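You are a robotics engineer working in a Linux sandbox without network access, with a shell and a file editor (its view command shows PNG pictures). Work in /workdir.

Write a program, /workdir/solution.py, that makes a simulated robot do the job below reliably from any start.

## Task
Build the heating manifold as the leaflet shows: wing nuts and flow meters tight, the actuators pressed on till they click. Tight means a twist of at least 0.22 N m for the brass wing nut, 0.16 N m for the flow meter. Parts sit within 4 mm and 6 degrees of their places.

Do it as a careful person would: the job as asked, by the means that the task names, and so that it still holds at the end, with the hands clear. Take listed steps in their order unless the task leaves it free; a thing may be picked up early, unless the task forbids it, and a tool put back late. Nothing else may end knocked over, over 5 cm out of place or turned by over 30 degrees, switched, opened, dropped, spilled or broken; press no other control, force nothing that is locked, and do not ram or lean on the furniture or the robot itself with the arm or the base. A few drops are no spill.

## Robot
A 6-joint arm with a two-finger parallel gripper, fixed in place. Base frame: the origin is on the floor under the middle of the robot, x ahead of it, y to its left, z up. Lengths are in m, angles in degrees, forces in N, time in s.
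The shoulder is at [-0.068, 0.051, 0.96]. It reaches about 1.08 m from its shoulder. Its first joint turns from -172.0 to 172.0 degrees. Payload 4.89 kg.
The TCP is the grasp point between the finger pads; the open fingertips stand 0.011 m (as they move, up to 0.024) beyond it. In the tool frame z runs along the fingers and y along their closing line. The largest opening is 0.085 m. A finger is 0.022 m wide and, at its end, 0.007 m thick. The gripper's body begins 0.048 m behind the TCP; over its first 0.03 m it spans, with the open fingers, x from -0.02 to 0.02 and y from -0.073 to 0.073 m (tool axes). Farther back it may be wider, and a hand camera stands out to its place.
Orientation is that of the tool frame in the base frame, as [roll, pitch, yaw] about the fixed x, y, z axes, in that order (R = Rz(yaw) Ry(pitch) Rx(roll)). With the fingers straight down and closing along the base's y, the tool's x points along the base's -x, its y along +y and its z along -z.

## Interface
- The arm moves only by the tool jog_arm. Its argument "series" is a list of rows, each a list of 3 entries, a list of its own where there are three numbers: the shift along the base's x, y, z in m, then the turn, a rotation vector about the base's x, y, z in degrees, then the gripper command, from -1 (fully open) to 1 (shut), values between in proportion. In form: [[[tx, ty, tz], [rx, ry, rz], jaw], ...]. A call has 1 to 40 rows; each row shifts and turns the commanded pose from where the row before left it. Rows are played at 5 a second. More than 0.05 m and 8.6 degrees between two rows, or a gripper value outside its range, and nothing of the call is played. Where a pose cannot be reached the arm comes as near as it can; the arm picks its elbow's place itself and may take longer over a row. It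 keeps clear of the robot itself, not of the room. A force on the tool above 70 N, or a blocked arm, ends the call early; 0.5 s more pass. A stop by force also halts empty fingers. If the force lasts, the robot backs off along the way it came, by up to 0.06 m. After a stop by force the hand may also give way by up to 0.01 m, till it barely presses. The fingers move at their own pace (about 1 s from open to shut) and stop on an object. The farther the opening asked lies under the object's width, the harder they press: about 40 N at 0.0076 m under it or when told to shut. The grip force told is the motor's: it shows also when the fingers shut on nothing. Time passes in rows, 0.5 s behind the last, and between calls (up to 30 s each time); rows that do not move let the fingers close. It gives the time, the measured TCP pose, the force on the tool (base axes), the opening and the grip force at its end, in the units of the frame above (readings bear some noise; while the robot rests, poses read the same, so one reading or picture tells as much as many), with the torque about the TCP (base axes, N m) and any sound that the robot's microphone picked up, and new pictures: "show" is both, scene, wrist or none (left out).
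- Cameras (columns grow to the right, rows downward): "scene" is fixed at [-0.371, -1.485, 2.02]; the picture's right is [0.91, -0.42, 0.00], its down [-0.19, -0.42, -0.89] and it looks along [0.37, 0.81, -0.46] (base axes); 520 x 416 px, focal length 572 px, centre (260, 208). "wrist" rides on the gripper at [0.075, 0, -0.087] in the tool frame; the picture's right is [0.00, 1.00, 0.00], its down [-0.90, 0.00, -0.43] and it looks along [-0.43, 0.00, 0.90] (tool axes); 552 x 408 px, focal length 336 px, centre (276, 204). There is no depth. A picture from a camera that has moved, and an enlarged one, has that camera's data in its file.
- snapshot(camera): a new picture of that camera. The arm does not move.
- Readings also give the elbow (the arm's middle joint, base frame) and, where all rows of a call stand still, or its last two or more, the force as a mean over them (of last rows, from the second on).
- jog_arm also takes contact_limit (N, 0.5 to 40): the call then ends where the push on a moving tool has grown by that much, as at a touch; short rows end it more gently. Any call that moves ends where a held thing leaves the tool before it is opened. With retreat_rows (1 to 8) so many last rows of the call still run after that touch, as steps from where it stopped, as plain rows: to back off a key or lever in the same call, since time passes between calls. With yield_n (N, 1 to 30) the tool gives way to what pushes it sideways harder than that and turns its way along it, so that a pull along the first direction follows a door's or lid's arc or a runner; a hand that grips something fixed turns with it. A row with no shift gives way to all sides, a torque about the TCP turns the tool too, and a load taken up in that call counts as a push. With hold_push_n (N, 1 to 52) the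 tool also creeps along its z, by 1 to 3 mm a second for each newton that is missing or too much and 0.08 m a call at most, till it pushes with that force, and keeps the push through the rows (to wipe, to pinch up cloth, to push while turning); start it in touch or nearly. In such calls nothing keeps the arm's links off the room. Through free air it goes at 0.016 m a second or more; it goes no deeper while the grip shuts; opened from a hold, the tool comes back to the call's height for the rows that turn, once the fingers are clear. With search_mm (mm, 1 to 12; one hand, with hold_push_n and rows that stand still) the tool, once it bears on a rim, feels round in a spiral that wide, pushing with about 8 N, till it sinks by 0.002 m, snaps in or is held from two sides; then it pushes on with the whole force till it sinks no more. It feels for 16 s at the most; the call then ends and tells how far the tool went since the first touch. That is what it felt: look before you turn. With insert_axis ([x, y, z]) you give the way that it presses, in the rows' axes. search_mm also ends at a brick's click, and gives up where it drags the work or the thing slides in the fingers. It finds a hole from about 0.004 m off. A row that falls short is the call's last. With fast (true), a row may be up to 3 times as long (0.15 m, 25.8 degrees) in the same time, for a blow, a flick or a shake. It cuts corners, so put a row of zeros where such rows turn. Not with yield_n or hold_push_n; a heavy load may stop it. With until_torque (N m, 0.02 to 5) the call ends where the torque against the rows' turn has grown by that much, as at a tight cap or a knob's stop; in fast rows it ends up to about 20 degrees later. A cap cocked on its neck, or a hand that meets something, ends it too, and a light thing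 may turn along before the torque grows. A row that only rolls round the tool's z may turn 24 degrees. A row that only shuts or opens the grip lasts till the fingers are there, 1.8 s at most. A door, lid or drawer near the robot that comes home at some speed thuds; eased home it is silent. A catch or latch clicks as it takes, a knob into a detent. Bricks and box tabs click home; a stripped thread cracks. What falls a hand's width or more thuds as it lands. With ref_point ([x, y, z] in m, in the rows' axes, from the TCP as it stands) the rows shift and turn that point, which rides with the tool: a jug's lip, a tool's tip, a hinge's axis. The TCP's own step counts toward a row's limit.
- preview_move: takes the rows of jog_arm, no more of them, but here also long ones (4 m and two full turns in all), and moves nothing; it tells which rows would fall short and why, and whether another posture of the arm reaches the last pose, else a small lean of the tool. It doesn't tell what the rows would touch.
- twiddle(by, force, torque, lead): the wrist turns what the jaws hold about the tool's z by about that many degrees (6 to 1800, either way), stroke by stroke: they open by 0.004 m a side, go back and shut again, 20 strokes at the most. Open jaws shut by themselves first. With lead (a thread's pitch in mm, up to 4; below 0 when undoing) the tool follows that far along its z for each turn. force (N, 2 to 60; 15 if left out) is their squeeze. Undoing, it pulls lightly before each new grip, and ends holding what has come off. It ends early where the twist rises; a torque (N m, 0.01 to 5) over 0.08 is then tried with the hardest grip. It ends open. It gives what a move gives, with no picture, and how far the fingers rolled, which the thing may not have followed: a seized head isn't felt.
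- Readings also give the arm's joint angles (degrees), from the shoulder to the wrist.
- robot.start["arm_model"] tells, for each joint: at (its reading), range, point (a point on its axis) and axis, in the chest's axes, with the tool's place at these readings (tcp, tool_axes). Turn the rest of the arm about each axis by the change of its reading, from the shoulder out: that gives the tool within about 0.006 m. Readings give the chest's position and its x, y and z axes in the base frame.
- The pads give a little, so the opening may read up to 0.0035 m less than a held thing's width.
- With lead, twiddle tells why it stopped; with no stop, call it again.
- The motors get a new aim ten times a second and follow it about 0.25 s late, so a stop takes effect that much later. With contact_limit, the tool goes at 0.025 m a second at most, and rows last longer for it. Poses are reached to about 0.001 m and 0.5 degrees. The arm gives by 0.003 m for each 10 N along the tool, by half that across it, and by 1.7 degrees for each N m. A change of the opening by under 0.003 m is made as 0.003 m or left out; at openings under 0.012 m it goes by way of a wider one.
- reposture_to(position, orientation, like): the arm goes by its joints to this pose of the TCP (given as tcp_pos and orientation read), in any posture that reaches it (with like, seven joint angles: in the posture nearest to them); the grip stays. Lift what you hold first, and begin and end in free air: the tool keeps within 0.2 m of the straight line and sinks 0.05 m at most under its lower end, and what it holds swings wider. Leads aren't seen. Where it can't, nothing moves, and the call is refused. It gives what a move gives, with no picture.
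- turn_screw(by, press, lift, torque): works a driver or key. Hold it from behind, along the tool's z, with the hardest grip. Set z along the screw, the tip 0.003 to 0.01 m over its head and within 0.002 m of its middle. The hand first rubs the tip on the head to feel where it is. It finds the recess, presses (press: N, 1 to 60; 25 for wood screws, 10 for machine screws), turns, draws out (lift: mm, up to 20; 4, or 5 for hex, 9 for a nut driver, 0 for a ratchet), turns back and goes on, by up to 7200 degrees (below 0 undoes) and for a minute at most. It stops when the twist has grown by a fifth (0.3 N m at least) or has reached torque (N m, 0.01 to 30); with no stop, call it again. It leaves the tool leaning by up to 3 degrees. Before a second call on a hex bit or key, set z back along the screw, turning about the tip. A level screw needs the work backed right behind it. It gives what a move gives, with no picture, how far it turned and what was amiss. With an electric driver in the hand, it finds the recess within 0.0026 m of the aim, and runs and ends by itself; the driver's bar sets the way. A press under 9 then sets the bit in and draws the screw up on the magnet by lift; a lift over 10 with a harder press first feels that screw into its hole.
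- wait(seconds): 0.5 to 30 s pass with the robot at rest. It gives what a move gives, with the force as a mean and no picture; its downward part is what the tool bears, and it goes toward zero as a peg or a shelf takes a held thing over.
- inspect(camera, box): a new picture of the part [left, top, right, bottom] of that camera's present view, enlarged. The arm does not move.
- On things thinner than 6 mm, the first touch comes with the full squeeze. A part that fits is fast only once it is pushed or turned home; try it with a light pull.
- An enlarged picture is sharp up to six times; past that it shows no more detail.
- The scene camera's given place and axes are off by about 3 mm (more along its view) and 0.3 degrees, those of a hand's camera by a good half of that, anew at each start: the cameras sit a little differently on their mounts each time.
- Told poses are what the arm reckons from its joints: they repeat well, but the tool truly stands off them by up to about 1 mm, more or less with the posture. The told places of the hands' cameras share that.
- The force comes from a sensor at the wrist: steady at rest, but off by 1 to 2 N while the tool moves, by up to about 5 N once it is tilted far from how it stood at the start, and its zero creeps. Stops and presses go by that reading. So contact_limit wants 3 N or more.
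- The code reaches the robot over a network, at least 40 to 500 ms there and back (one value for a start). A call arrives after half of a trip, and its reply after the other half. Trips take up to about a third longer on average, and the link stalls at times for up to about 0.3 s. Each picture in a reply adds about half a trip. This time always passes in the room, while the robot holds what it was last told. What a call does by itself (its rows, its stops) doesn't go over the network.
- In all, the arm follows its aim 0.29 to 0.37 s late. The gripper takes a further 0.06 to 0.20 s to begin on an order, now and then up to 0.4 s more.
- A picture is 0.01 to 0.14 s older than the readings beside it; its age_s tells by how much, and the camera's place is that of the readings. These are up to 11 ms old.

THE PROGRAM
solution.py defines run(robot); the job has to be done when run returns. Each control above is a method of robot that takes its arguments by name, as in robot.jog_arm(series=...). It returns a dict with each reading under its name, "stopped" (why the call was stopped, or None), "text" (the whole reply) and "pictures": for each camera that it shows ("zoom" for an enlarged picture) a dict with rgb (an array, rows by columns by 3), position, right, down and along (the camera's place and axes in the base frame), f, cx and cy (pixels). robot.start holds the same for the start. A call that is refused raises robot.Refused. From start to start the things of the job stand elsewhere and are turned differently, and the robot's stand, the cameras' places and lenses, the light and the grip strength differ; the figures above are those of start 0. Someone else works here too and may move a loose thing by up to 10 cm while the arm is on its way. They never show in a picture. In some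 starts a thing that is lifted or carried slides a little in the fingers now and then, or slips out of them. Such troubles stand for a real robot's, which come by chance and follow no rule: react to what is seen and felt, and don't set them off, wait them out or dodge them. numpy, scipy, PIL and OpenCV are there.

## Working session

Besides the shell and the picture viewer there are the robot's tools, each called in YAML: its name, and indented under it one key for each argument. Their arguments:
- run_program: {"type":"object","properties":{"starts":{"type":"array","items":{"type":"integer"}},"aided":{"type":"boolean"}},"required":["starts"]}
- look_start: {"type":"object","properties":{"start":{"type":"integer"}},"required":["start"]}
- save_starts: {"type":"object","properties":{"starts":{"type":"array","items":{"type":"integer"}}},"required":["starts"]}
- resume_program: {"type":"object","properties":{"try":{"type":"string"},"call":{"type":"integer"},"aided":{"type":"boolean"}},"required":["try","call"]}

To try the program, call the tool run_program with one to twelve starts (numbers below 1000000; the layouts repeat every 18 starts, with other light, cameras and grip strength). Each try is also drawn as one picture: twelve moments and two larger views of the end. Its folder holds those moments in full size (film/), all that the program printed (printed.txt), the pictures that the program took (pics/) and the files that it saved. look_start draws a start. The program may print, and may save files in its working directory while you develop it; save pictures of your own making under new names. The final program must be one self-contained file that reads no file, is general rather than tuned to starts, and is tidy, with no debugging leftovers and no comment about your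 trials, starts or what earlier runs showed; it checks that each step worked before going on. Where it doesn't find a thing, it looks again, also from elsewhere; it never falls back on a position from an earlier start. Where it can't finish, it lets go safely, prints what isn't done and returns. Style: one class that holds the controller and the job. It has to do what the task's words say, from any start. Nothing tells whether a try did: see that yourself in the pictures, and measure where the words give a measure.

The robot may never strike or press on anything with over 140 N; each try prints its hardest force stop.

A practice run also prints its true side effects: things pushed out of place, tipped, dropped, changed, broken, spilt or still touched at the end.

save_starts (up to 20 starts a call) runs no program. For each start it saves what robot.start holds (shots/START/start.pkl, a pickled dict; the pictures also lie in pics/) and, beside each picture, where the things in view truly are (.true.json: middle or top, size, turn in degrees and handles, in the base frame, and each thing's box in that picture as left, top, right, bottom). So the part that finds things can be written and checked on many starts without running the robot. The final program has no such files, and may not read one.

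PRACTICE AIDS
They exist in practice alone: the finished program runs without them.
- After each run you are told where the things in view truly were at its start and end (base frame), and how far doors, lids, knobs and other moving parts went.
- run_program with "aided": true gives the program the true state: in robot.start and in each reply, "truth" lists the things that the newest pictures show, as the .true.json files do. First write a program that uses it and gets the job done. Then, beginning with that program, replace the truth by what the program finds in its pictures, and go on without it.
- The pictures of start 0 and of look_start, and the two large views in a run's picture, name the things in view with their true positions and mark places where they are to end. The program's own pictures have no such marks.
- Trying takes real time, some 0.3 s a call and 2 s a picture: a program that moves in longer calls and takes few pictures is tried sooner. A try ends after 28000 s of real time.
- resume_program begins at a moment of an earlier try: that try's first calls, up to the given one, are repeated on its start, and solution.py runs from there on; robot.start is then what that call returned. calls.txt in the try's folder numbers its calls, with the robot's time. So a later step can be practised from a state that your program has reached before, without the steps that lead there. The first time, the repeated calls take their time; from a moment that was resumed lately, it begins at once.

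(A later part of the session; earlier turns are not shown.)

```bash
cd /workdir && cat src/c_vision.py src/e_arm.py
```

```text
# --------------------------------------------------------------------- vision

WOOD_HUE = np.array([1.23, 1, 0.77])


def colour_maps(rgb, bench_colour):
    """How much each pixel looks like each material, judged against the bench top's colour."""
    image = cv2.GaussianBlur(rgb.astype(np.float32), (0, 0), 0.8)
    logs = np.log(image / (bench_colour / bench_colour[1]).astype(np.float32) + 6)
    redness, blueness = logs[..., 0] - logs[..., 1], logs[..., 2] - logs[..., 1]
    light = logs[..., 1] - np.float32(np.log(bench_colour[1] + 6))
    red, blue = ramp(redness, 0.25, 0.85), ramp(blueness - redness, 0.55, 1.15)
    glint = ramp(light, 0.35, 0.7) * ramp(-blueness, -0.12, 0.02)
    brass = np.minimum(ramp(-blueness, 0.15, 0.65) + glint, 1) * (1 - red)
    neutral = ramp(blueness - redness, 0.08, 0.32) * (1 - blue) * (1 - glint)
    shade = ramp(-light, 0.2, 0.55) * (1 - brass) * (1 - red) * (1 - blue)
    pink = ramp(redness + np.minimum(blueness, 0) + 0.25 * ramp(light, 0.1, 0.6), 0.08, 0.4)
    wood = ramp(-blueness, 0.05, 0.3) * (1 - red)
    return {"red": red, "blue": blue, "pink": pink, "brass": brass, "wood": wood, "light": light, "dark": -light,
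            "grey": neutral * ramp(light, 0.95, 0.65),
            "white": neutral * ramp(light, -0.1, 1.0),
            "black": np.minimum(neutral * ramp(light, 0.55, 0.15) + shade, 1),
            "glass": np.maximum(ramp(blueness - redness, 0.0, 0.2), pink),
            "no bench": np.max([red, blue, brass, wood, neutral, shade], axis=0)}


def project(view, points):
    x, y, z = view.pose[:3, :3].T @ (np.reshape(points, (-1, 3)) - view.pose[:3, 3]).T
    scale = view.f / np.maximum(z, 1e-3)
    return np.stack([view.centre[0] + x * scale, view.centre[1] + y * scale], -1).reshape(*np.shape(points)[:-1], 2)


def rays_of(view, pixels):
    local = (np.atleast_2d(pixels) - view.centre) / view.f
    return unit(np.c_[local, np.ones(len(local))]) @ view.pose[:3, :3].T


def on_level(view, pixels, height):
    """Where the rays of the pixels meet a horizontal plane."""
    rays, eye = rays_of(view, pixels), view.pose[:3, 3]
    return eye + rays * (height - eye[2]) / np.minimum(rays[:, 2:], -0.05)


def in_picture(view, pixels, border=0):
    return np.all((pixels > border) & (pixels < view.size - border), axis=-1)


def sample(image, pixels):
    at = (pixels - 0.5).astype(np.float32)
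    return cv2.remap(image, at[..., 0], at[..., 1], cv2.INTER_LINEAR, borderMode=cv2.BORDER_REPLICATE)


def outline(view, solids, where, others=(), count=300):
    """Visible points on the colour borders of a shape, with their outward picture normals."""
    eye = view.pose[:3, 3]
    shown = [s for s in solids if s.colour in view.maps and s.colour != "glass"]
    edges = np.vstack([s.edges for s in shown])
    colours = np.concatenate([[s.colour] * len(s.edges) for s in shown])
    facing = np.einsum("eij,ej->ei", edges[:, 2:], apply(inverse(where), eye) - edges[:, 0]) > 0
    rim = facing[:, 0] != facing[:, 1]
    ends, outward = apply(where, edges[rim, :2]), edges[rim, 2:].sum(1) @ where[:3, :3].T
    pixels = np.clip(project(view, ends), -view.size, 2 * view.size)
    marks = np.r_[0, np.cumsum(np.linalg.norm(pixels[:, 1] - pixels[:, 0], axis=1) + 1e-6)]
    steps = np.arange(1.0, marks[-1], max(2.0, marks[-1] / count))
    k = np.searchsorted(marks, steps) - 1
    along = ends[k, 1] - ends[k, 0]
    points = ends[k, 0] + along * ((steps - marks[k]) / np.diff(marks)[k])[:, None]
    across = np.cross(along, points - eye)
    across *= np.sign(np.sum(across * outward[k], axis=1, keepdims=True) + 1e-15)
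    normals, pixels = unit(across @ view.pose[:3, :2]), project(view, points)
    inside = colours[rim][k]
    scene = [(solids, where), *view.hand, *others]
    depth, colour = first_hit(eye, rays_of(view, np.vstack([pixels - normals, pixels + normals])), scene)
    (depth_in, depth_out), (colour_in, outside) = np.split(depth, 2), np.split(colour, 2)
    keep = (colour_in == inside) & (outside != inside) & (outside != "hand") & in_picture(view, pixels, 3)
    keep &= np.minimum(depth_in, depth_out) > np.linalg.norm(points - eye, axis=1) - 6 * MM
    return points[keep], pixels[keep], normals[keep], inside[keep]


def find_edges(view, pixels, normals, colours, reach):
    """How far along its normal each point's material really ends, and how clearly."""
    step = max(0.5, reach / 16)
    gap = int(round(max(1.5, 2 * step) / step))
    half = int(reach / step) + 1
    offsets = np.arange(-half - gap, half + gap + 1) * step
    profile = np.zeros((len(pixels), len(offsets)))
    for colour in set(colours):
        these = colours == colour
        profile[these] = sample(view.maps[colour], pixels[these, None] + normals[these, None] * offsets[:, None])
    drop = profile[:, :-2 * gap] - profile[:, 2 * gap:]
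    offsets = offsets[gap:-gap]
    best = np.argmax(np.minimum(drop, 1) * (1 - 0.5 * (offsets / reach) ** 2), axis=1)
    strength = drop[np.arange(len(best)), best]
    peak = np.maximum(drop - 0.5 * strength[:, None], 0) + 1e-9
    peak *= np.abs(np.arange(len(offsets)) - best[:, None]) <= 2 * gap
    return peak @ offsets / peak.sum(1), ramp(strength, 0.1, 0.4)


def edge_equations(view, solids, where, others, reach):
    """The outline's misfits in pixels, their weights, and their slopes by a twist about the origin."""
    points, pixels, normals, colours = outline(view, solids, where, others)
    if not len(points):
        return np.zeros(0), np.zeros(0), np.zeros((0, 6))
    misfit, weight = find_edges(view, pixels, normals, colours, reach)
    local = apply(inverse(view.pose), points)
    push = np.c_[normals, -np.sum(normals * local[:, :2], axis=1) / local[:, 2]] * view.f / local[:, 2:]
    push = push @ view.pose[:3, :3].T
    return misfit, weight, np.c_[push, np.cross(points, push)]


def twists(where, slides, turns):
    """Columns of one-sigma twists: slides in mm along, and turns in degrees about, vectors at a pose."""
    columns = [np.r_[np.asarray(v) * MM, 0, 0, 0] for v in slides]
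    columns += [np.r_[np.cross(where[:3, 3], np.radians(w)), np.radians(w)] for w in turns]
    return np.array(columns).T


def twisted(where, twist):
    shift = twist[:3] + np.cross(twist[3:], where[:3, 3])
    return pose(where[:3, 3] + shift, Rotation.from_rotvec(twist[3:]).as_matrix() @ where[:3, :3])


def pixels_per_mm(view, where):
    return view.f * MM / np.linalg.norm(where[:3, 3] - view.pose[:3, 3])


def solve(misfit, weight, slopes, so_far, reach):
    """A robust least-squares step in units of the prior's sigmas."""
    step = np.zeros(slopes.shape[1])
    for scale in (reach, reach / 2, reach / 4):
        w = weight / (1 + ((misfit - slopes @ step) / np.maximum(scale, 0.5)) ** 2) ** 2
        w = w / np.maximum(reach / 2, 1.0) ** 2
        step = np.linalg.solve(slopes.T @ (w[:, None] * slopes) + np.eye(len(step)),
                               slopes.T @ (w * misfit) - so_far)
    return step


def fit(views, solids, where, slides, turns, others=(), reaches=(6, 4, 2, 1, 0.5), pivot=(0, 0, 0)):
    """Moves a shape onto its edges, searching so many mm at each round. Gives pose and support."""
    so_far = np.zeros(len(slides) + len(turns))
    for reach in reaches:
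        free = twists(where @ pose(pivot), slides, turns)
        spans = [max(2.5, reach * pixels_per_mm(view, where)) for view in views]
        parts = [edge_equations(view, solids, where, others, span) for view, span in zip(views, spans)]
        misfit, weight, slopes = (np.concatenate(column) for column in zip(*parts))
        if len(misfit) < 12:
            return where, 0.0
        spans = np.repeat(spans, [len(part[0]) for part in parts])
        step = solve(misfit, weight, slopes @ free, so_far, spans)
        so_far += step
        where = twisted(where, free @ step)
    left = np.abs(misfit - slopes @ free @ step)
    return where, float(np.sum(weight * (left < np.maximum(1.0, spans / 2))) / (len(left) + 25))



# ------------------------------------------------------------ arm and clearance

SHOULDER = np.array([0.06, 0, 0.96])
UPPER_ARM, FOREARM, OFFSET, WRIST, HAND = 0.425, 0.392, 0.134, 0.1, 0.242
RANGES = np.array([(-168, 168), (-90, 108), (9, 158), (-60, 268), (15, 165), (-172, 172)])
MOUNT = pose((0.075, 0, -0.087), Rotation.from_euler("xz", (-25.47, 90), degrees=True).as_matrix())
CELL, CELLS = 2 * MM, 1400
CARRYING, LOW = 20 * MM, 35 * MM  # a load's way for each row, and its height over the bare bench
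SAG = 35 * MM  # how much lower than thought a heavy or roughly held load may hang


def joints_of(tool, leeway=0):
    """The six joint angles of a tool pose, elbow up; None where they exceed their ranges by more than the leeway."""
    x, z = tool[:3, 0], tool[:3, 2]
    wrist = tool[:3, 3] - HAND * z - SHOULDER
    if np.hypot(*wrist[:2]) < 0.25:
        return None
    pan = np.arctan2(wrist[1], wrist[0]) - np.arcsin(OFFSET / np.hypot(*wrist[:2]))
    out, side = np.array([np.cos(pan), np.sin(pan), 0]), np.array([-np.sin(pan), np.cos(pan), 0])
    link = (z @ out * Z - z[2] * out) / max(np.hypot(z @ out, z[2]), 1e-9)
    ahead, up = (wrist - WRIST * link) @ out, wrist[2] - WRIST * link[2]
    bend = (ahead ** 2 + up ** 2 - UPPER_ARM ** 2 - FOREARM ** 2) / (2 * UPPER_ARM * FOREARM)
    elbow = np.arccos(np.clip(bend, -1, 1))
    lift = np.arctan2(ahead, up) - np.arctan2(FOREARM * np.sin(elbow), UPPER_ARM + FOREARM * bend)
    joints = np.degrees([pan, lift, elbow, lift + elbow + np.arctan2(link[2], link @ out),
                         np.arccos(np.clip(side @ z, -1, 1)), np.arctan2(link @ tool[:3, 1], -link @ x)])
    return joints if np.all((joints > RANGES[:, 0] - leeway) & (joints < RANGES[:, 1] + leeway)) else None


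def arm_at(joints):
    """The tool pose at these joint angles, and points on the underside of the forearm and wrist."""
    pan, lift, elbow, pitch, swing, roll = np.radians(joints)
    out, side = np.array([np.cos(pan), np.sin(pan), 0]), np.array([-np.sin(pan), np.cos(pan), 0])
    middle = SHOULDER + UPPER_ARM * (np.sin(lift) * out + np.cos(lift) * Z)
    end = middle + FOREARM * (np.sin(lift + elbow) * out + np.cos(lift + elbow) * Z)
    slope = pitch - lift - elbow
    link = np.cos(slope) * out + np.sin(slope) * Z
    ahead = np.sin(slope) * out - np.cos(slope) * Z
    z, across = np.cos(swing) * side + np.sin(swing) * ahead, np.sin(swing) * side - np.cos(swing) * ahead
    x, y = np.cos(roll) * -link + np.sin(roll) * across, np.sin(roll) * link + np.cos(roll) * across
    wrist = end + OFFSET * side + WRIST * link
    spine = np.array([middle * 0.4 + end * 0.6, middle * 0.2 + end * 0.8, end - 0.02 * side, end + 0.05 * side,
                      end + OFFSET * side, end + OFFSET * side - 0.03 * link, wrist - 0.05 * link, wrist, wrist - 0.03 * z])
    return pose(wrist + HAND * z, np.c_[x, y, z]), (spine[:, None] + BOWL).reshape(-1, 3)


BOWL = 0.055 * np.array([toward(a) * np.cos(down) - Z * np.sin(down) for down in (0, 0.6, 1.2) for a in range(0, 360, 45)])


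def skin(solids, spacing):
    """Points spread over the faces of the solids."""
    points = []
    for s in solids:
        for corners in s.corners[ConvexHull(s.corners).simplices]:
            n = int(np.linalg.norm(corners - np.roll(corners, 1, axis=0), axis=1).max() / spacing) + 1
            shares = np.array([(i, j, n - i - j) for i in range(n + 1) for j in range(n + 1 - i)]) / n
            points.append(shares @ corners)
    points = np.vstack([s.corners for s in solids] + points)
    corners = sum(len(s.corners) for s in solids)
    keep = np.unique(np.round(points / spacing), axis=0, return_index=True)[1]
    return points[np.union1d(keep, np.arange(corners))]


@functools.lru_cache(maxsize=None)
def hand_points(opening_mm):
    """Points on the fingers, and points on the rest of the hand."""
    solids = hand_shape(opening_mm)
    return skin(solids[:4], 4 * MM), skin(solids[4:], 9 * MM)


@functools.lru_cache(maxsize=None)
def thing_points(name):
    return skin(KINDS[name].solids, (9 if "bar" in name else 5) * MM)


def cells_of(points):
    return np.clip(points[:, :2] / CELL + CELLS / 2, 0, CELLS - 1).astype(int)


def relief(scene):
    """Maps of the scene's height over the bench, keyed by the margin in mm that they add round things."""
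    heights = np.zeros((CELLS, CELLS), np.float32)
    for solids, where in scene:
        for s in solids:
            cells = cells_of(apply(where, s.corners))
            rows, columns = np.mgrid[tuple(slice(low, high + 1) for low, high in zip(cells.min(0), cells.max(0)))]
            ground = np.stack([(rows + 0.5 - CELLS / 2) * CELL, (columns + 0.5 - CELLS / 2) * CELL], -1)
            normals = s.planes[:, :3] @ where[:3, :3].T
            room = normals @ where[:3, 3] - s.planes[:, 3] - ground @ normals[:, :2].T
            room += 0.4 * CELL * np.hypot(*normals.T[:2])
            upward = normals[:, 2] > -1e-6
            bounds = room / np.where(upward, np.maximum(normals[:, 2], 1e-6), normals[:, 2])
            top, bottom = bounds[..., upward].min(-1), bounds[..., ~upward].max(-1)
            heights[rows, columns] = np.maximum(heights[rows, columns], np.where(top >= bottom, top - BENCH, 0))
    maps = {}
    for margin in (2, 4, 8, 16):
        grown = cv2.dilate(heights, cv2.getStructuringElement(cv2.MORPH_ELLIPSE, (margin + 1,) * 2))
        maps[margin] = np.where(grown > 0, grown + max(1, margin / 2) * MM, 0.7 * MM)
    return maps


def clearances(scene, place):
    """A function that tells how far points near a place are from the bench and all things, also beneath these."""
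    corner, shape, far = flat(place) + (-0.15, -0.15, BENCH), (150, 150, 90), 8 * MM
    field = np.full(shape, far)
    for s in (s for solids, where in scene for s in carried(solids, where)):
        bounds = np.array([s.corners.min(0) - far, s.corners.max(0) + far]) - corner
        block = tuple(map(slice, *np.clip(bounds // CELL, 0, shape).astype(int)))
        points = corner + np.moveaxis(np.mgrid[block], 0, -1) * CELL
        field[block] = np.minimum(field[block], (points @ s.planes[:, :3].T + s.planes[:, 3]).max(-1))
    return lambda points: np.minimum(map_coordinates(field, (points - corner).T / CELL, order=1, cval=far), points[:, 2] - BENCH)


def above(heights, points, by=0.0):
    return bool(np.all(points[:, 2] - BENCH - by > heights[tuple(cells_of(points).T)]))


def is_clear(maps, tool, opening, margin=2, leeway=0):
    """Whether the arm reaches a pose with the fingers so many mm, and all else a little more, from everything."""
    joints = joints_of(tool, leeway)
    if joints is None:
        return False
    fingers, body = hand_points(round(opening / MM))
    return (above(maps[margin], apply(tool, fingers)) and above(maps[max(margin, 4)], apply(tool, body), 4 * MM)
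            and above(maps[16], arm_at(joints)[1]))


def between(a, b, share):
    return pose(a[:3, 3] + (b[:3, 3] - a[:3, 3]) * share, spin(turn_between(a, b), share) @ a[:3, :3])


def line(a, b, stride=0.045, turn=8.0):
    """Even steps from pose a, which is left out, to pose b."""
    count = int(max(np.linalg.norm(b[:3, 3] - a[:3, 3]) / stride, np.linalg.norm(turn_between(a, b)) / turn)) + 1
    return [between(a, b, k / count) for k in range(1, count + 1)]


def swing(a, b, stride=0.045, turn=8.0):
    """Steps from the joint angles a, which are left out, to the joint angles b."""
    tools = [arm_at(joints)[0] for joints in np.linspace(a, b, 9)]
    count = int(8 * max(max(np.linalg.norm(q[:3, 3] - p[:3, 3]) / stride, np.linalg.norm(turn_between(p, q)) / turn)
                        for p, q in zip(tools, tools[1:]))) + 1
    return [arm_at(joints)[0] for joints in np.linspace(a, b, count + 1)[1:]]


def passable(maps, tools, opening, load, margin):
    return all(is_clear(maps, tool, opening, margin, 10) and above(maps[margin], apply(tool, load)) for tool in tools)


def route(maps, start, goal, opening, load=np.zeros((0, 3))):
    """Poses that take the hand and the points of its load over everything. None if there are none."""
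    def free(legs, margin):
        return passable(maps, (tool for a, b in legs for tool in swing(a, b, 0.012, 4.0)), opening, load, margin)

    def lifted(tool, height):
        rise = max(0.0, BENCH + height - apply(tool, outer)[:, 2].min())
        for inward in np.arange(0, 0.3, 0.01):
            joints = joints_of(shifted(tool, Z * rise - unit(flat(tool[:3, 3] - SHOULDER)) * inward))
            if joints is not None:
                return joints
        return joints_of(tool, 10)

    outer = np.vstack([*hand_points(round(opening / MM)), load])
    first, last, stride = joints_of(start, 10), joints_of(goal), CARRYING if len(load) else 0.045
    if first is None or last is None:
        return None
    if np.abs(first - last).max() < 12 and free([(first, last)], 4):
        return [*swing(first, last, stride), goal]
    for margin in (8, 2):
        for height in (0.07, 0.11, 0.16, 0.22, 0.3):
            stops = [first, lifted(start, height), lifted(goal, height), last]
            legs = list(zip(stops, stops[1:]))
            if free(legs[1:2], 16) and free(legs[::2], margin):
                return [tool for a, b in legs if np.abs(a - b).max() > 0.01 for tool in (*swing(a, b, stride), arm_at(b)[0])]
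    return None


def detour(maps, start, goal, places):
    """The corners of a way, through some of the places, that passes over as few things as it can."""
    nodes = flat(np.vstack([start, goal, places]))
    steps = nodes[:, None, None] + (nodes - nodes[:, None])[:, :, None] * np.linspace(0, 1, 24)[:, None]
    over = (maps[16][tuple(cells_of(steps.reshape(-1, 3)).T)] > 2 * MM).reshape(steps.shape[:3]).mean(2)
    before = shortest_path(cdist(nodes, nodes) * (1 + 4 * over) + 0.03, indices=0, return_predecessors=True)[1]
    way = [1]
    while way[0]:
        way.insert(0, before[way[0]])
    return nodes[way]


def low_route(maps, start, goal, opening, load, headroom, places):
    """Poses that carry a load just over the bench and what stands on it, by way of some places. None if there are none."""
    first, last, middle = joints_of(start, 10), joints_of(goal), load.mean(0)
    if first is None or last is None:
        return None
    ends = np.array([apply(start, middle), apply(goal, middle)])
    corners = detour(maps, *ends, places)
    run = np.r_[0, np.cumsum(np.linalg.norm(np.diff(corners, axis=0), axis=1) + 1e-6)]
    shares = np.linspace(0, 1, max(int(run[-1] / CARRYING) + 1, len(swing(first, last, np.inf, 7.0))) + 1)
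    track = np.transpose([np.interp(shares * run[-1], run, column) for column in corners.T])
    tools = [arm_at(first + (last - first) * share)[0] for share in shares]
    tools = [shifted(tool, place - apply(tool, middle)) for tool, place in zip(tools, track)]
    outer = np.vstack([*hand_points(round(opening / MM)), load])
    heights = np.array([(BENCH + np.maximum(maps[16][tuple(cells_of(points).T)] + headroom, LOW) - points[:, 2]).max()
                        for points in (apply(tool, outer) for tool in tools)])
    heights = maximum_filter1d(heights, 3)
    heights[[0, -1]] = np.maximum(heights[[0, -1]], ends[:, 2])
    heights = (heights - CARRYING * np.abs(shares - shares[:, None]) * (len(shares) - 1)).max(1)
    tools = [shifted(tool, Z * height) for tool, height in zip(tools, heights)]
    rise, descent = line(start, tools[0], CARRYING), line(tools[-1], goal, CARRYING)
    clear = passable(maps, rise + descent, opening, load, 2) and passable(maps, tools, opening, load, 8)
    return rise + tools[1:] + descent + [goal] if clear and all(joints_of(tool, 3) is not None for tool in tools) else None


def looking_at(spot, bearing, elevation, distance):
    """The tool pose from which the wrist camera looks at a spot, facing that bearing."""
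    along = spin(toward(bearing + 90), elevation) @ toward(bearing)
    right = toward(bearing + 90)
    return pose(spot - along * distance, np.c_[right, np.cross(along, right), along]) @ inverse(MOUNT)
```

```bash
cd /workdir && cat src/d_search.py
```

```text
def silhouette(view, scene, grow=0):
    """The pixels that the (solids, pose) pairs cover."""
    mask = np.zeros(view.size[::-1], np.uint8)
    for solids, where in scene:
        for s in solids:
            points = apply(where, s.corners)
            points = points[apply(inverse(view.pose), points)[:, 2] > 5 * MM]
            if len(points) > 2:
                cv2.fillConvexPoly(mask, cv2.convexHull(project(view, points).clip(-9999, 9999).astype(np.int32)), 1)
    return cv2.dilate(mask, np.ones((2 * grow + 1,) * 2, np.uint8)) > 0


def inner_edges(s):
    """The ends of a solid's edges, drawn in a little from its outline."""
    half = np.ptp(s.corners, axis=0) / 2
    return s.centre + (s.edges[:, :2] - s.centre) * np.maximum(0.65, 1 - 3.5 * MM / half)


@functools.lru_cache(maxsize=None)
def colour_marks(name):
    """Points a little inside a thing's outline, for each of its telling colours."""
    solids, random, marks = KINDS[name].solids, np.random.default_rng(0), {}
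    for colour in sorted({s.colour for s in solids} & TELLING):
        edges = np.vstack([inner_edges(s) for s in solids if s.colour == colour])
        lengths = np.linalg.norm(edges[:, 1] - edges[:, 0], axis=1)
        picked = edges[random.choice(len(edges), 48, p=lengths / lengths.sum())]
        marks[colour] = picked[:, 0] + (picked[:, 1] - picked[:, 0]) * random.random((48, 1))
    return marks


@functools.lru_cache(maxsize=None)
def marks_of(name, rest):
    """Points that show a resting thing's colours and, last, points round it that show the bare bench.

    Each group also tells which of its points are in sight, by the camera's elevation and bearing.
    """
    kind = KINDS[name]
    groups = [(colour, apply(kind.rests[rest], points), (colour, "")) for colour, points in colour_marks(name).items()]
    ground = apply(kind.rests[rest], kind.corners)[:, :2]
    hull = ConvexHull(np.vstack([ground + toward(a)[:2] * 7 * MM for a in range(0, 360, 45)]))
    ring = hull.points[np.r_[hull.vertices, hull.vertices[0]]]
    run = np.r_[0, np.cumsum(np.linalg.norm(np.diff(ring, axis=0), axis=1))]
    steps = np.linspace(0, run[-1], 48, endpoint=False)
    groups.append(("no bench", np.c_[np.interp(steps, run, ring[:, 0]), np.interp(steps, run, ring[:, 1]), 0 * steps], ("",)))
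    eyes = [(toward(bearing) * np.cos(up) + Z * np.sin(up)) * 0.6
            for up in np.radians((35, 55, 75)) for bearing in range(0, 360, 20)]
    scene = [(kind.solids, kind.rests[rest])]
    return [(colour, points, np.reshape([np.isin(first_hit(eye, unit(points - eye), scene)[1], shows)
                                         for eye in eyes], (3, 18, -1))) for colour, points, shows in groups]


def colour_match(views, name, rest, places, level):
    """How well the pictures' colours agree with the thing at each (x, y, yaw) row of places."""
    groups = marks_of(name, rest)
    cos, sin = np.cos(places[:, 2:]), np.sin(places[:, 2:])
    x, y, z = np.vstack([points for _, points, _ in groups]).T
    world = np.stack([places[:, :1] + cos * x - sin * y, places[:, 1:2] + sin * x + cos * y, level + z + 0 * cos], -1)
    shown, visible, facing = np.zeros((3, len(groups), len(places)))
    for view in views:
        east, north = (view.pose[:2, 3] - places[:, :2]).T
        up = np.digitize(np.degrees(np.arctan2(view.pose[2, 3] - level, np.hypot(east, north))), (45, 65))
        bearing = np.round(np.degrees(np.arctan2(north, east) - places[:, 2]) / 20).astype(int) % 18
        for k, pixels in enumerate(np.split(project(view, world), len(groups), axis=1)):
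            colour, _, in_sight = groups[k]
            free = sample(view.free, pixels) * in_sight[up, bearing]
            shown[k] += (free * sample(view.maps[colour], pixels)).sum(1)
            visible[k] += free.sum(1)
            facing[k] += in_sight.mean(2)[up, bearing] / len(views)
    share, weight = shown / (visible + 12), np.minimum(facing[:-1], 0.6) + 1e-6
    return (share[:-1] * weight).sum(0) / weight.sum(0) - 0.6 * share[-1]


def rough_poses(views, name, rest, pixels, level):
    """Tries the thing in many ways on a patch of its key colour in the first view, and narrows down on the best."""
    kind, random = KINDS[name], np.random.default_rng(0)
    period = np.radians(kind.symmetry if kind.rests[rest][2, 2] > 0.9 else 360)
    marks = next(points for colour, points, _ in marks_of(name, rest) if colour == kind.key)
    marks, yaws = marks[random.integers(len(marks), size=1200)], random.uniform(0, period, 1200)
    spots = on_level(views[0], pixels[random.integers(len(pixels), size=1200)], level + marks[:, 2:])
    places = np.c_[(spots - Rotation.from_rotvec(yaws[:, None] * Z).apply(marks))[:, :2], yaws]
    size = np.abs(kind.corners).max()
    spread = np.array([0.06 * size + 4 * MM] * 2 + [(0.06 + 6 * MM / size) * (period > 0)])
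    for rivals in (14, 10, 7, 5, 4, 3):
        scores = colour_match(views, name, rest, places, level)
        if scores.max() < (0.1 if rivals > 10 else 0.2):
            return []
        best = []
        while len(best) < rivals and scores.max() > -1:
            best.append((scores.max(), places[np.argmax(scores)]))
            apart = places - best[-1][1]
            scores[(np.cos(apart[:, 2]) > 0.94) & (np.hypot(*apart.T[:2]) < max(0.15 * size, 15 * MM))] = -1
        places = np.array([place for _, place in best])
        places = np.vstack([places, np.repeat(places, 50, axis=0) + random.normal(size=(50 * len(best), 3)) * spread])
        spread = spread * 0.65
    return [(score, pose((x, y, level), spin(Z, np.degrees(yaw))) @ kind.rests[rest])
            for score, (x, y, yaw) in best if score > 0.8 * best[0][0]]


def middle_of(name, where):
    corners = KINDS[name].corners
    return apply(where, (corners.min(0) + corners.max(0)) / 2)


def best_views(views, spot):
    """The views that have a spot in or near their picture, those with the most central one first."""
    offsets = [np.abs((project(view, spot) - view.centre) / view.size + (0, 0.1)).max() for view in views]
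    return [views[k] for k in np.argsort(offsets) if offsets[k] < 0.7]


def sighting(view, name, where, others):
    """The share of a thing at that pose that would be in sight, and how well the picture shows its colours there."""
    eye, points = view.pose[:3, 3], apply(where, np.vstack(list(colour_marks(name).values())))
    rays, pixels = unit(points - eye), project(view, points)
    depth, colours = first_hit(eye, rays, [(KINDS[name].solids, where)])
    seen = in_picture(view, pixels, 8) & (depth <= first_hit(eye, rays, [*view.hand, *others])[0])
    shown = sample(view.maps[KINDS[name].key], pixels[None])[0][seen & (colours == KINDS[name].key)]
    return seen.mean(), (shown.sum() + 2) / (len(shown) + 2)


def is_down(name, where):
    """Whether a thing at that pose lies on the bench itself."""
    return where[2, 3] - grounded(name, where)[2, 3] < BENCH + 4.5 * MM


def fit_resting(views, name, where, others, reaches=(6, 4, 2, 1, 0.5)):
    """Fits a thing that keeps its height and tilt, in those views that have it in sight."""
    corners = apply(where, KINDS[name].corners)
    views = [view for view in views if in_picture(view, project(view, corners)).any()]
    if not views:
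        return where, 0.0
    others = [(solids, at) for solids, at in others if np.linalg.norm(at[:2, 3] - where[:2, 3]) < 0.35]
    starts = [where]
    if name == "nut" and abs(where[2, 2]) < 0.6 and is_down(name, where) and pixels_per_mm(views[0], where) > 1.4:
        ground = flat(apply(where, Z * 11 * MM)) + Z * BENCH
        starts = [pose(ground, spin(Z, heading(where[:3, 2]) + 90)) @ rest for rest in NUT_LIES]
        starts = [pose(flat(start[:3, 3]) + Z * BENCH) @ grounded(name, start) for start in starts]
    fits = [fit(views, KINDS[name].solids, start, (10 * X, 10 * Y), (15 * Z,), others, reaches) for start in starts]
    return max(fits, key=lambda found: found[1] + 0.03 * (found is fits[0]))


def identify(views, names, patch, pixels, known, level):
    """The (score, name, pose) that best explains a patch in the first view. Unusual ways of resting are tried last."""
    best = (0,)
    for rest in range(3):
        for name in (name for name in names if rest < len(KINDS[name].rests)):
            for match, where in rough_poses(views, name, rest, pixels, level):
                where, support = fit_resting(views, name, where, known)
                if silhouette(views[0], [(KINDS[name].solids, where)], 1)[patch].any():
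                    score = np.sqrt(support * match) * (0.9 if rest else 1)
                    best = max(best, (score, name, where), key=lambda option: option[0])
        if best[0] > CERTAIN or best[0] < 0.1:
            break
    return best


def pierces(name, where, solids, at):
    """Whether a thing at a pose would reach well into the solids that stand at another."""
    points = apply(inverse(at) @ where, inner_points(name))
    return any(np.any(np.all(points @ s.planes[:, :3].T + s.planes[:, 3] < 0, axis=1)) for s in solids)


def overlap(a, b):
    """Whether two (name, pose) pairs would take up the same room."""
    return any(pierces(*one, KINDS[other[0]].solids, other[1]) for one, other in ((a, b), (b, a)))


@functools.lru_cache(maxsize=None)
def inner_points(name):
    ends = np.vstack([(inner_edges(s) + s.centre) / 2 for s in KINDS[name].solids])
    return np.vstack([ends[:, 0], ends.mean(1), *(s.centre for s in KINDS[name].solids)])


def search(views, wanted, known, within, level=BENCH):
    """Explains patches of colour that no known thing accounts for, until the wanted names are surely found.

    within tells which places to consider. Gives (score, name, pose) triples, best first.
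    """
    def mask_out(scene):
        for view in views:
            view.free[silhouette(view, scene, 2)] = 0

    names, found = sorted(set(wanted)), []
    key = KINDS[names[0]].key
    for view in views:
        view.free = np.pad(~silhouette(view, view.hand, 2)[1:-1, 1:-1], 1).astype(np.float32)
    mask_out(known)
    for view in views:
        strong = cv2.medianBlur(view.maps[key] * view.free, 3) > 0.4
        tried = np.zeros_like(strong)
        while sorted(name for score, name, _ in found if score > CERTAIN) != sorted(wanted):
            tried |= silhouette(view, [(KINDS[n].solids, where) for score, n, where in found if score > SURE], 3)
            count, labels, stats, _ = cv2.connectedComponentsWithStats((strong & ~tried).astype(np.uint8))
            largest = 1 + np.argmax(stats[1:, cv2.CC_STAT_AREA]) if count > 1 else 0
            if not largest or stats[largest, cv2.CC_STAT_AREA] < (25 if key in ("brass", "red") else 90):
                break
            patch = labels == largest
            pixels = cv2.findContours(patch.astype(np.uint8), cv2.RETR_EXTERNAL, cv2.CHAIN_APPROX_NONE)[0][0][:, 0] + 0.5
            spot = on_level(view, pixels.mean(0), level)[0]
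            near = [view, *(v for v in best_views(views, spot) if v is not view)][:4]
            best = identify(near, names, patch, pixels, known, level) if within(spot) else (0,)
            rivals = [other for other in found if best[0] > LIKELY and overlap(best[1:], other[1:])]
            if best[0] > LIKELY and within(best[2][:3, 3]) and all(other[0] < best[0] for other in rivals):
                found = [best, *(other for other in found if not any(other is rival for rival in rivals))]
                if best[0] > CERTAIN:
                    known = [*known, (KINDS[best[1]].solids, best[2])]
                    mask_out(known[-1:])
                if best[0] > SURE:
                    continue
            tried |= patch
    return sorted(found, key=lambda option: -option[0])


def foresee(view, known):
    """Notes in a view how far off the known things are, and where their colours can't be taken for a part's.

    Steel and shadows look black too, so black is left only where it is darker than what is round it.
    """
    def whole(values):
        return cv2.resize(np.float32(values).reshape(pixels.shape[:2]), view.size.tolist(), interpolation=cv2.INTER_NEAREST)

    pixels = np.stack(np.meshgrid(*(np.arange(1, size, 2) for size in view.size)), -1)
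    depth, colours = first_hit(view.pose[:3, 3], rays_of(view, pixels.reshape(-1, 2)), [*view.hand, *known])
    gloom = cv2.morphologyEx(view.maps["light"], cv2.MORPH_BLACKHAT, cv2.getStructuringElement(cv2.MORPH_ELLIPSE, (49, 49)))
    view.maps["black"] = np.minimum(view.maps["grey"], ramp(gloom, 0.15, 0.45))
    view.depth = whole(np.minimum(depth, 9))
    view.telling = {colour: cv2.erode(np.pad(whole(~np.isin(colours, ("hand", "white", colour, *alike)))[1:-1, 1:-1], 1), np.ones((5, 5)))
                    for colour, alike in ALIKE.items()}


def votes(views, colour, points):
    """The share of the views in which each row of points shows a colour that the known things don't account for."""
    shown = visible = 0
    for view in views:
        pixels = project(view, points)
        seen = sample(view.telling[colour], pixels)
        seen *= np.linalg.norm(points - view.pose[:3, 3], axis=-1) < sample(view.depth, pixels) + 3 * MM
        shown, visible = shown + (seen * sample(view.maps[colour], pixels)).mean(1), visible + seen.mean(1)
    return shown / (visible + 0.5)


def shadowy(views, places, lines, frame):
    """How much clamps at these places and along these lines may be mere shadow: with black beside them, or along the bars."""
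    stations = places[:, None] + lines[:, None] * np.linspace(-60, 60, 12)[:, None] * MM
    aside = 22 * MM * unit(np.cross(lines, Z))[:, None]
    along_bars = (np.abs(lines @ frame[:3, 0]) > 0.92) & (np.abs(apply(inverse(frame), places)[:, 1]) < 0.11)
    return along_bars + 0.4 * sum(votes(views, "black", stations + k * aside) for k in SIDES)


def stray_poses(views, name, known, within):
    """Tries a thing in all manner of tilts and heights on patches of its key colour, and narrows down on the best.

    The first of the known things is the frame.
    """
    kind, random, heights = KINDS[name], np.random.default_rng(0), relief(known)[2]
    marks = {colour: points[:24] for colour, points in colour_marks(name).items() if colour in ALIKE}
    seeds = []
    for view in views:
        pixels = np.argwhere(cv2.medianBlur(view.maps[kind.key] * view.telling[kind.key], 3) > 0.5)[:, ::-1] + 0.5
        if len(pixels) > 12:
            seeds.append(on_level(view, random.choice(pixels, 6000), BENCH + random.uniform(3, 130, (6000, 1)) * MM))
    seeds = np.vstack([np.zeros((0, 3)), *(some[within(some) & (votes(views, kind.key, some[:, None]) > 0.55)] for some in seeds)])
    if len(seeds) < 5:
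        return []
    turns = Rotation.random(9000, random_state=0)
    if name in LONG:
        axes, most = LONG[name]
        turns = Rotation.from_euler(axes, random.uniform(-1, 1, (9000, 3)) * most, degrees=True)
    middle, size = middle_of(name, UPRIGHT), np.abs(kind.corners).max()
    places = random.choice(seeds, 9000) - turns.apply(random.choice(marks[kind.key], 9000) - middle)
    spread = 1.0
    for rivals in (32, 24, 18, 14, 12, 10, 8):
        axes = turns.as_matrix()
        shares = {colour: votes(views, colour, places[:, None] + (points - middle) @ axes.transpose(0, 2, 1))
                  for colour, points in marks.items()}
        scores = np.average([shares[kind.key], np.mean(list(shares.values()), axis=0)], axis=0, weights=(2 * (name in SMALL), 1))
        if name == "clamp":
            scores -= shadowy(views, places, axes[:, :, 1], known[0][1])
        corners = places[:, None] + (kind.corners[::3] - middle) @ axes.transpose(0, 2, 1)
        levels = corners[..., 2] - BENCH
        gaps = levels - heights[tuple(cells_of(corners.reshape(-1, 3)).T)].reshape(levels.shape)
        gap = np.where(gaps < -15 * MM, levels - 7 * MM, gaps).min(1)
        scores -= 20 * (np.maximum(gap - 1 * MM, 0) + np.maximum(-levels.min(1), 0))
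        best = []
        while len(best) < rivals and scores.max() > 0.15:
            k = np.argmax(scores)
            best.append((scores[k], k))
            cosines = np.einsum("nij,ij->jn", axes, axes[k])
            alike = (np.abs(cosines[1]) > 0.95 if name == "clamp" else
                     (cosines[2] > 0.85) & (np.abs(cosines[0]) >= 0.85 * (kind.symmetry > 0)))
            scores[alike & (np.linalg.norm(places - places[k], axis=1) < 12 * MM)] = -1
        if not best:
            return []
        found = [(score, pose(places[k], axes[k]) @ pose(-middle)) for score, k in best]
        picks = np.repeat([k for _, k in best], 80)
        noise = random.normal(size=(2, len(picks), 3)) * spread * (np.arange(len(picks)) % 80 > 0)[:, None]
        places, turns = places[picks] + noise[0] * 4 * MM, Rotation.from_rotvec(noise[1] * min(0.35, 12 * MM / size)) * turns[picks]
        spread *= 0.7
    return [(score, way) for score, where in found for way in (rolled(where) if name == "clamp" else [where])]


def rolled(where):
    """The four ways in which a clamp may lie square along the same line."""
    along, middle = where[:3, 1], middle_of("clamp", UPRIGHT)
    across = unit(np.cross(along, Z))
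    level = pose(apply(where, middle), np.c_[across, along, np.cross(across, along)])
    return [level @ pose(rotation=spin(Y, roll)) @ pose(-middle) for roll in (0, 90, 180, 270)]


def search_strays(views, name, known, within, guesses=()):
    """Looks for a thing that may lie in any way, also on or among others. Gives the best (score, pose), guesses included."""
    best = (0, None)
    for view in views:
        foresee(view, known)
    for match, where in (*guesses, *stray_poses(views, name, known, within)):
        where, support = fit(views, KINDS[name].solids, where, 4 * np.eye(3), 12 * np.eye(3), known,
                             (5, 3, 2, 1.5, 1, 0.5), middle_of(name, UPRIGHT))
        if not any(pierces(name, where, *other) for other in known):
            best = max(best, (np.sqrt(support * match), as_resting(name, where)), key=lambda option: option[0])
    return best


CERTAIN, SURE, LIKELY = 0.65, 0.5, 0.25
TELLING = {"red", "blue", "pink", "glass", "brass", "white", "black", "wood", "grey"}
# Long things lie fairly flat: the axes and the most degrees of their roll, pitch and yaw.
LONG = {"flow bar": ("xyz", (130, 12, 180)), "return bar": ("xyz", (130, 12, 180)), "clamp": ("yxz", (180, 35, 180))}
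ALIKE = {"red": ("pink",), "pink": ("red",), "blue": (), "brass": ("wood",), "white": ("light", "paper"),
         "black": ("dark", "bore")}
```

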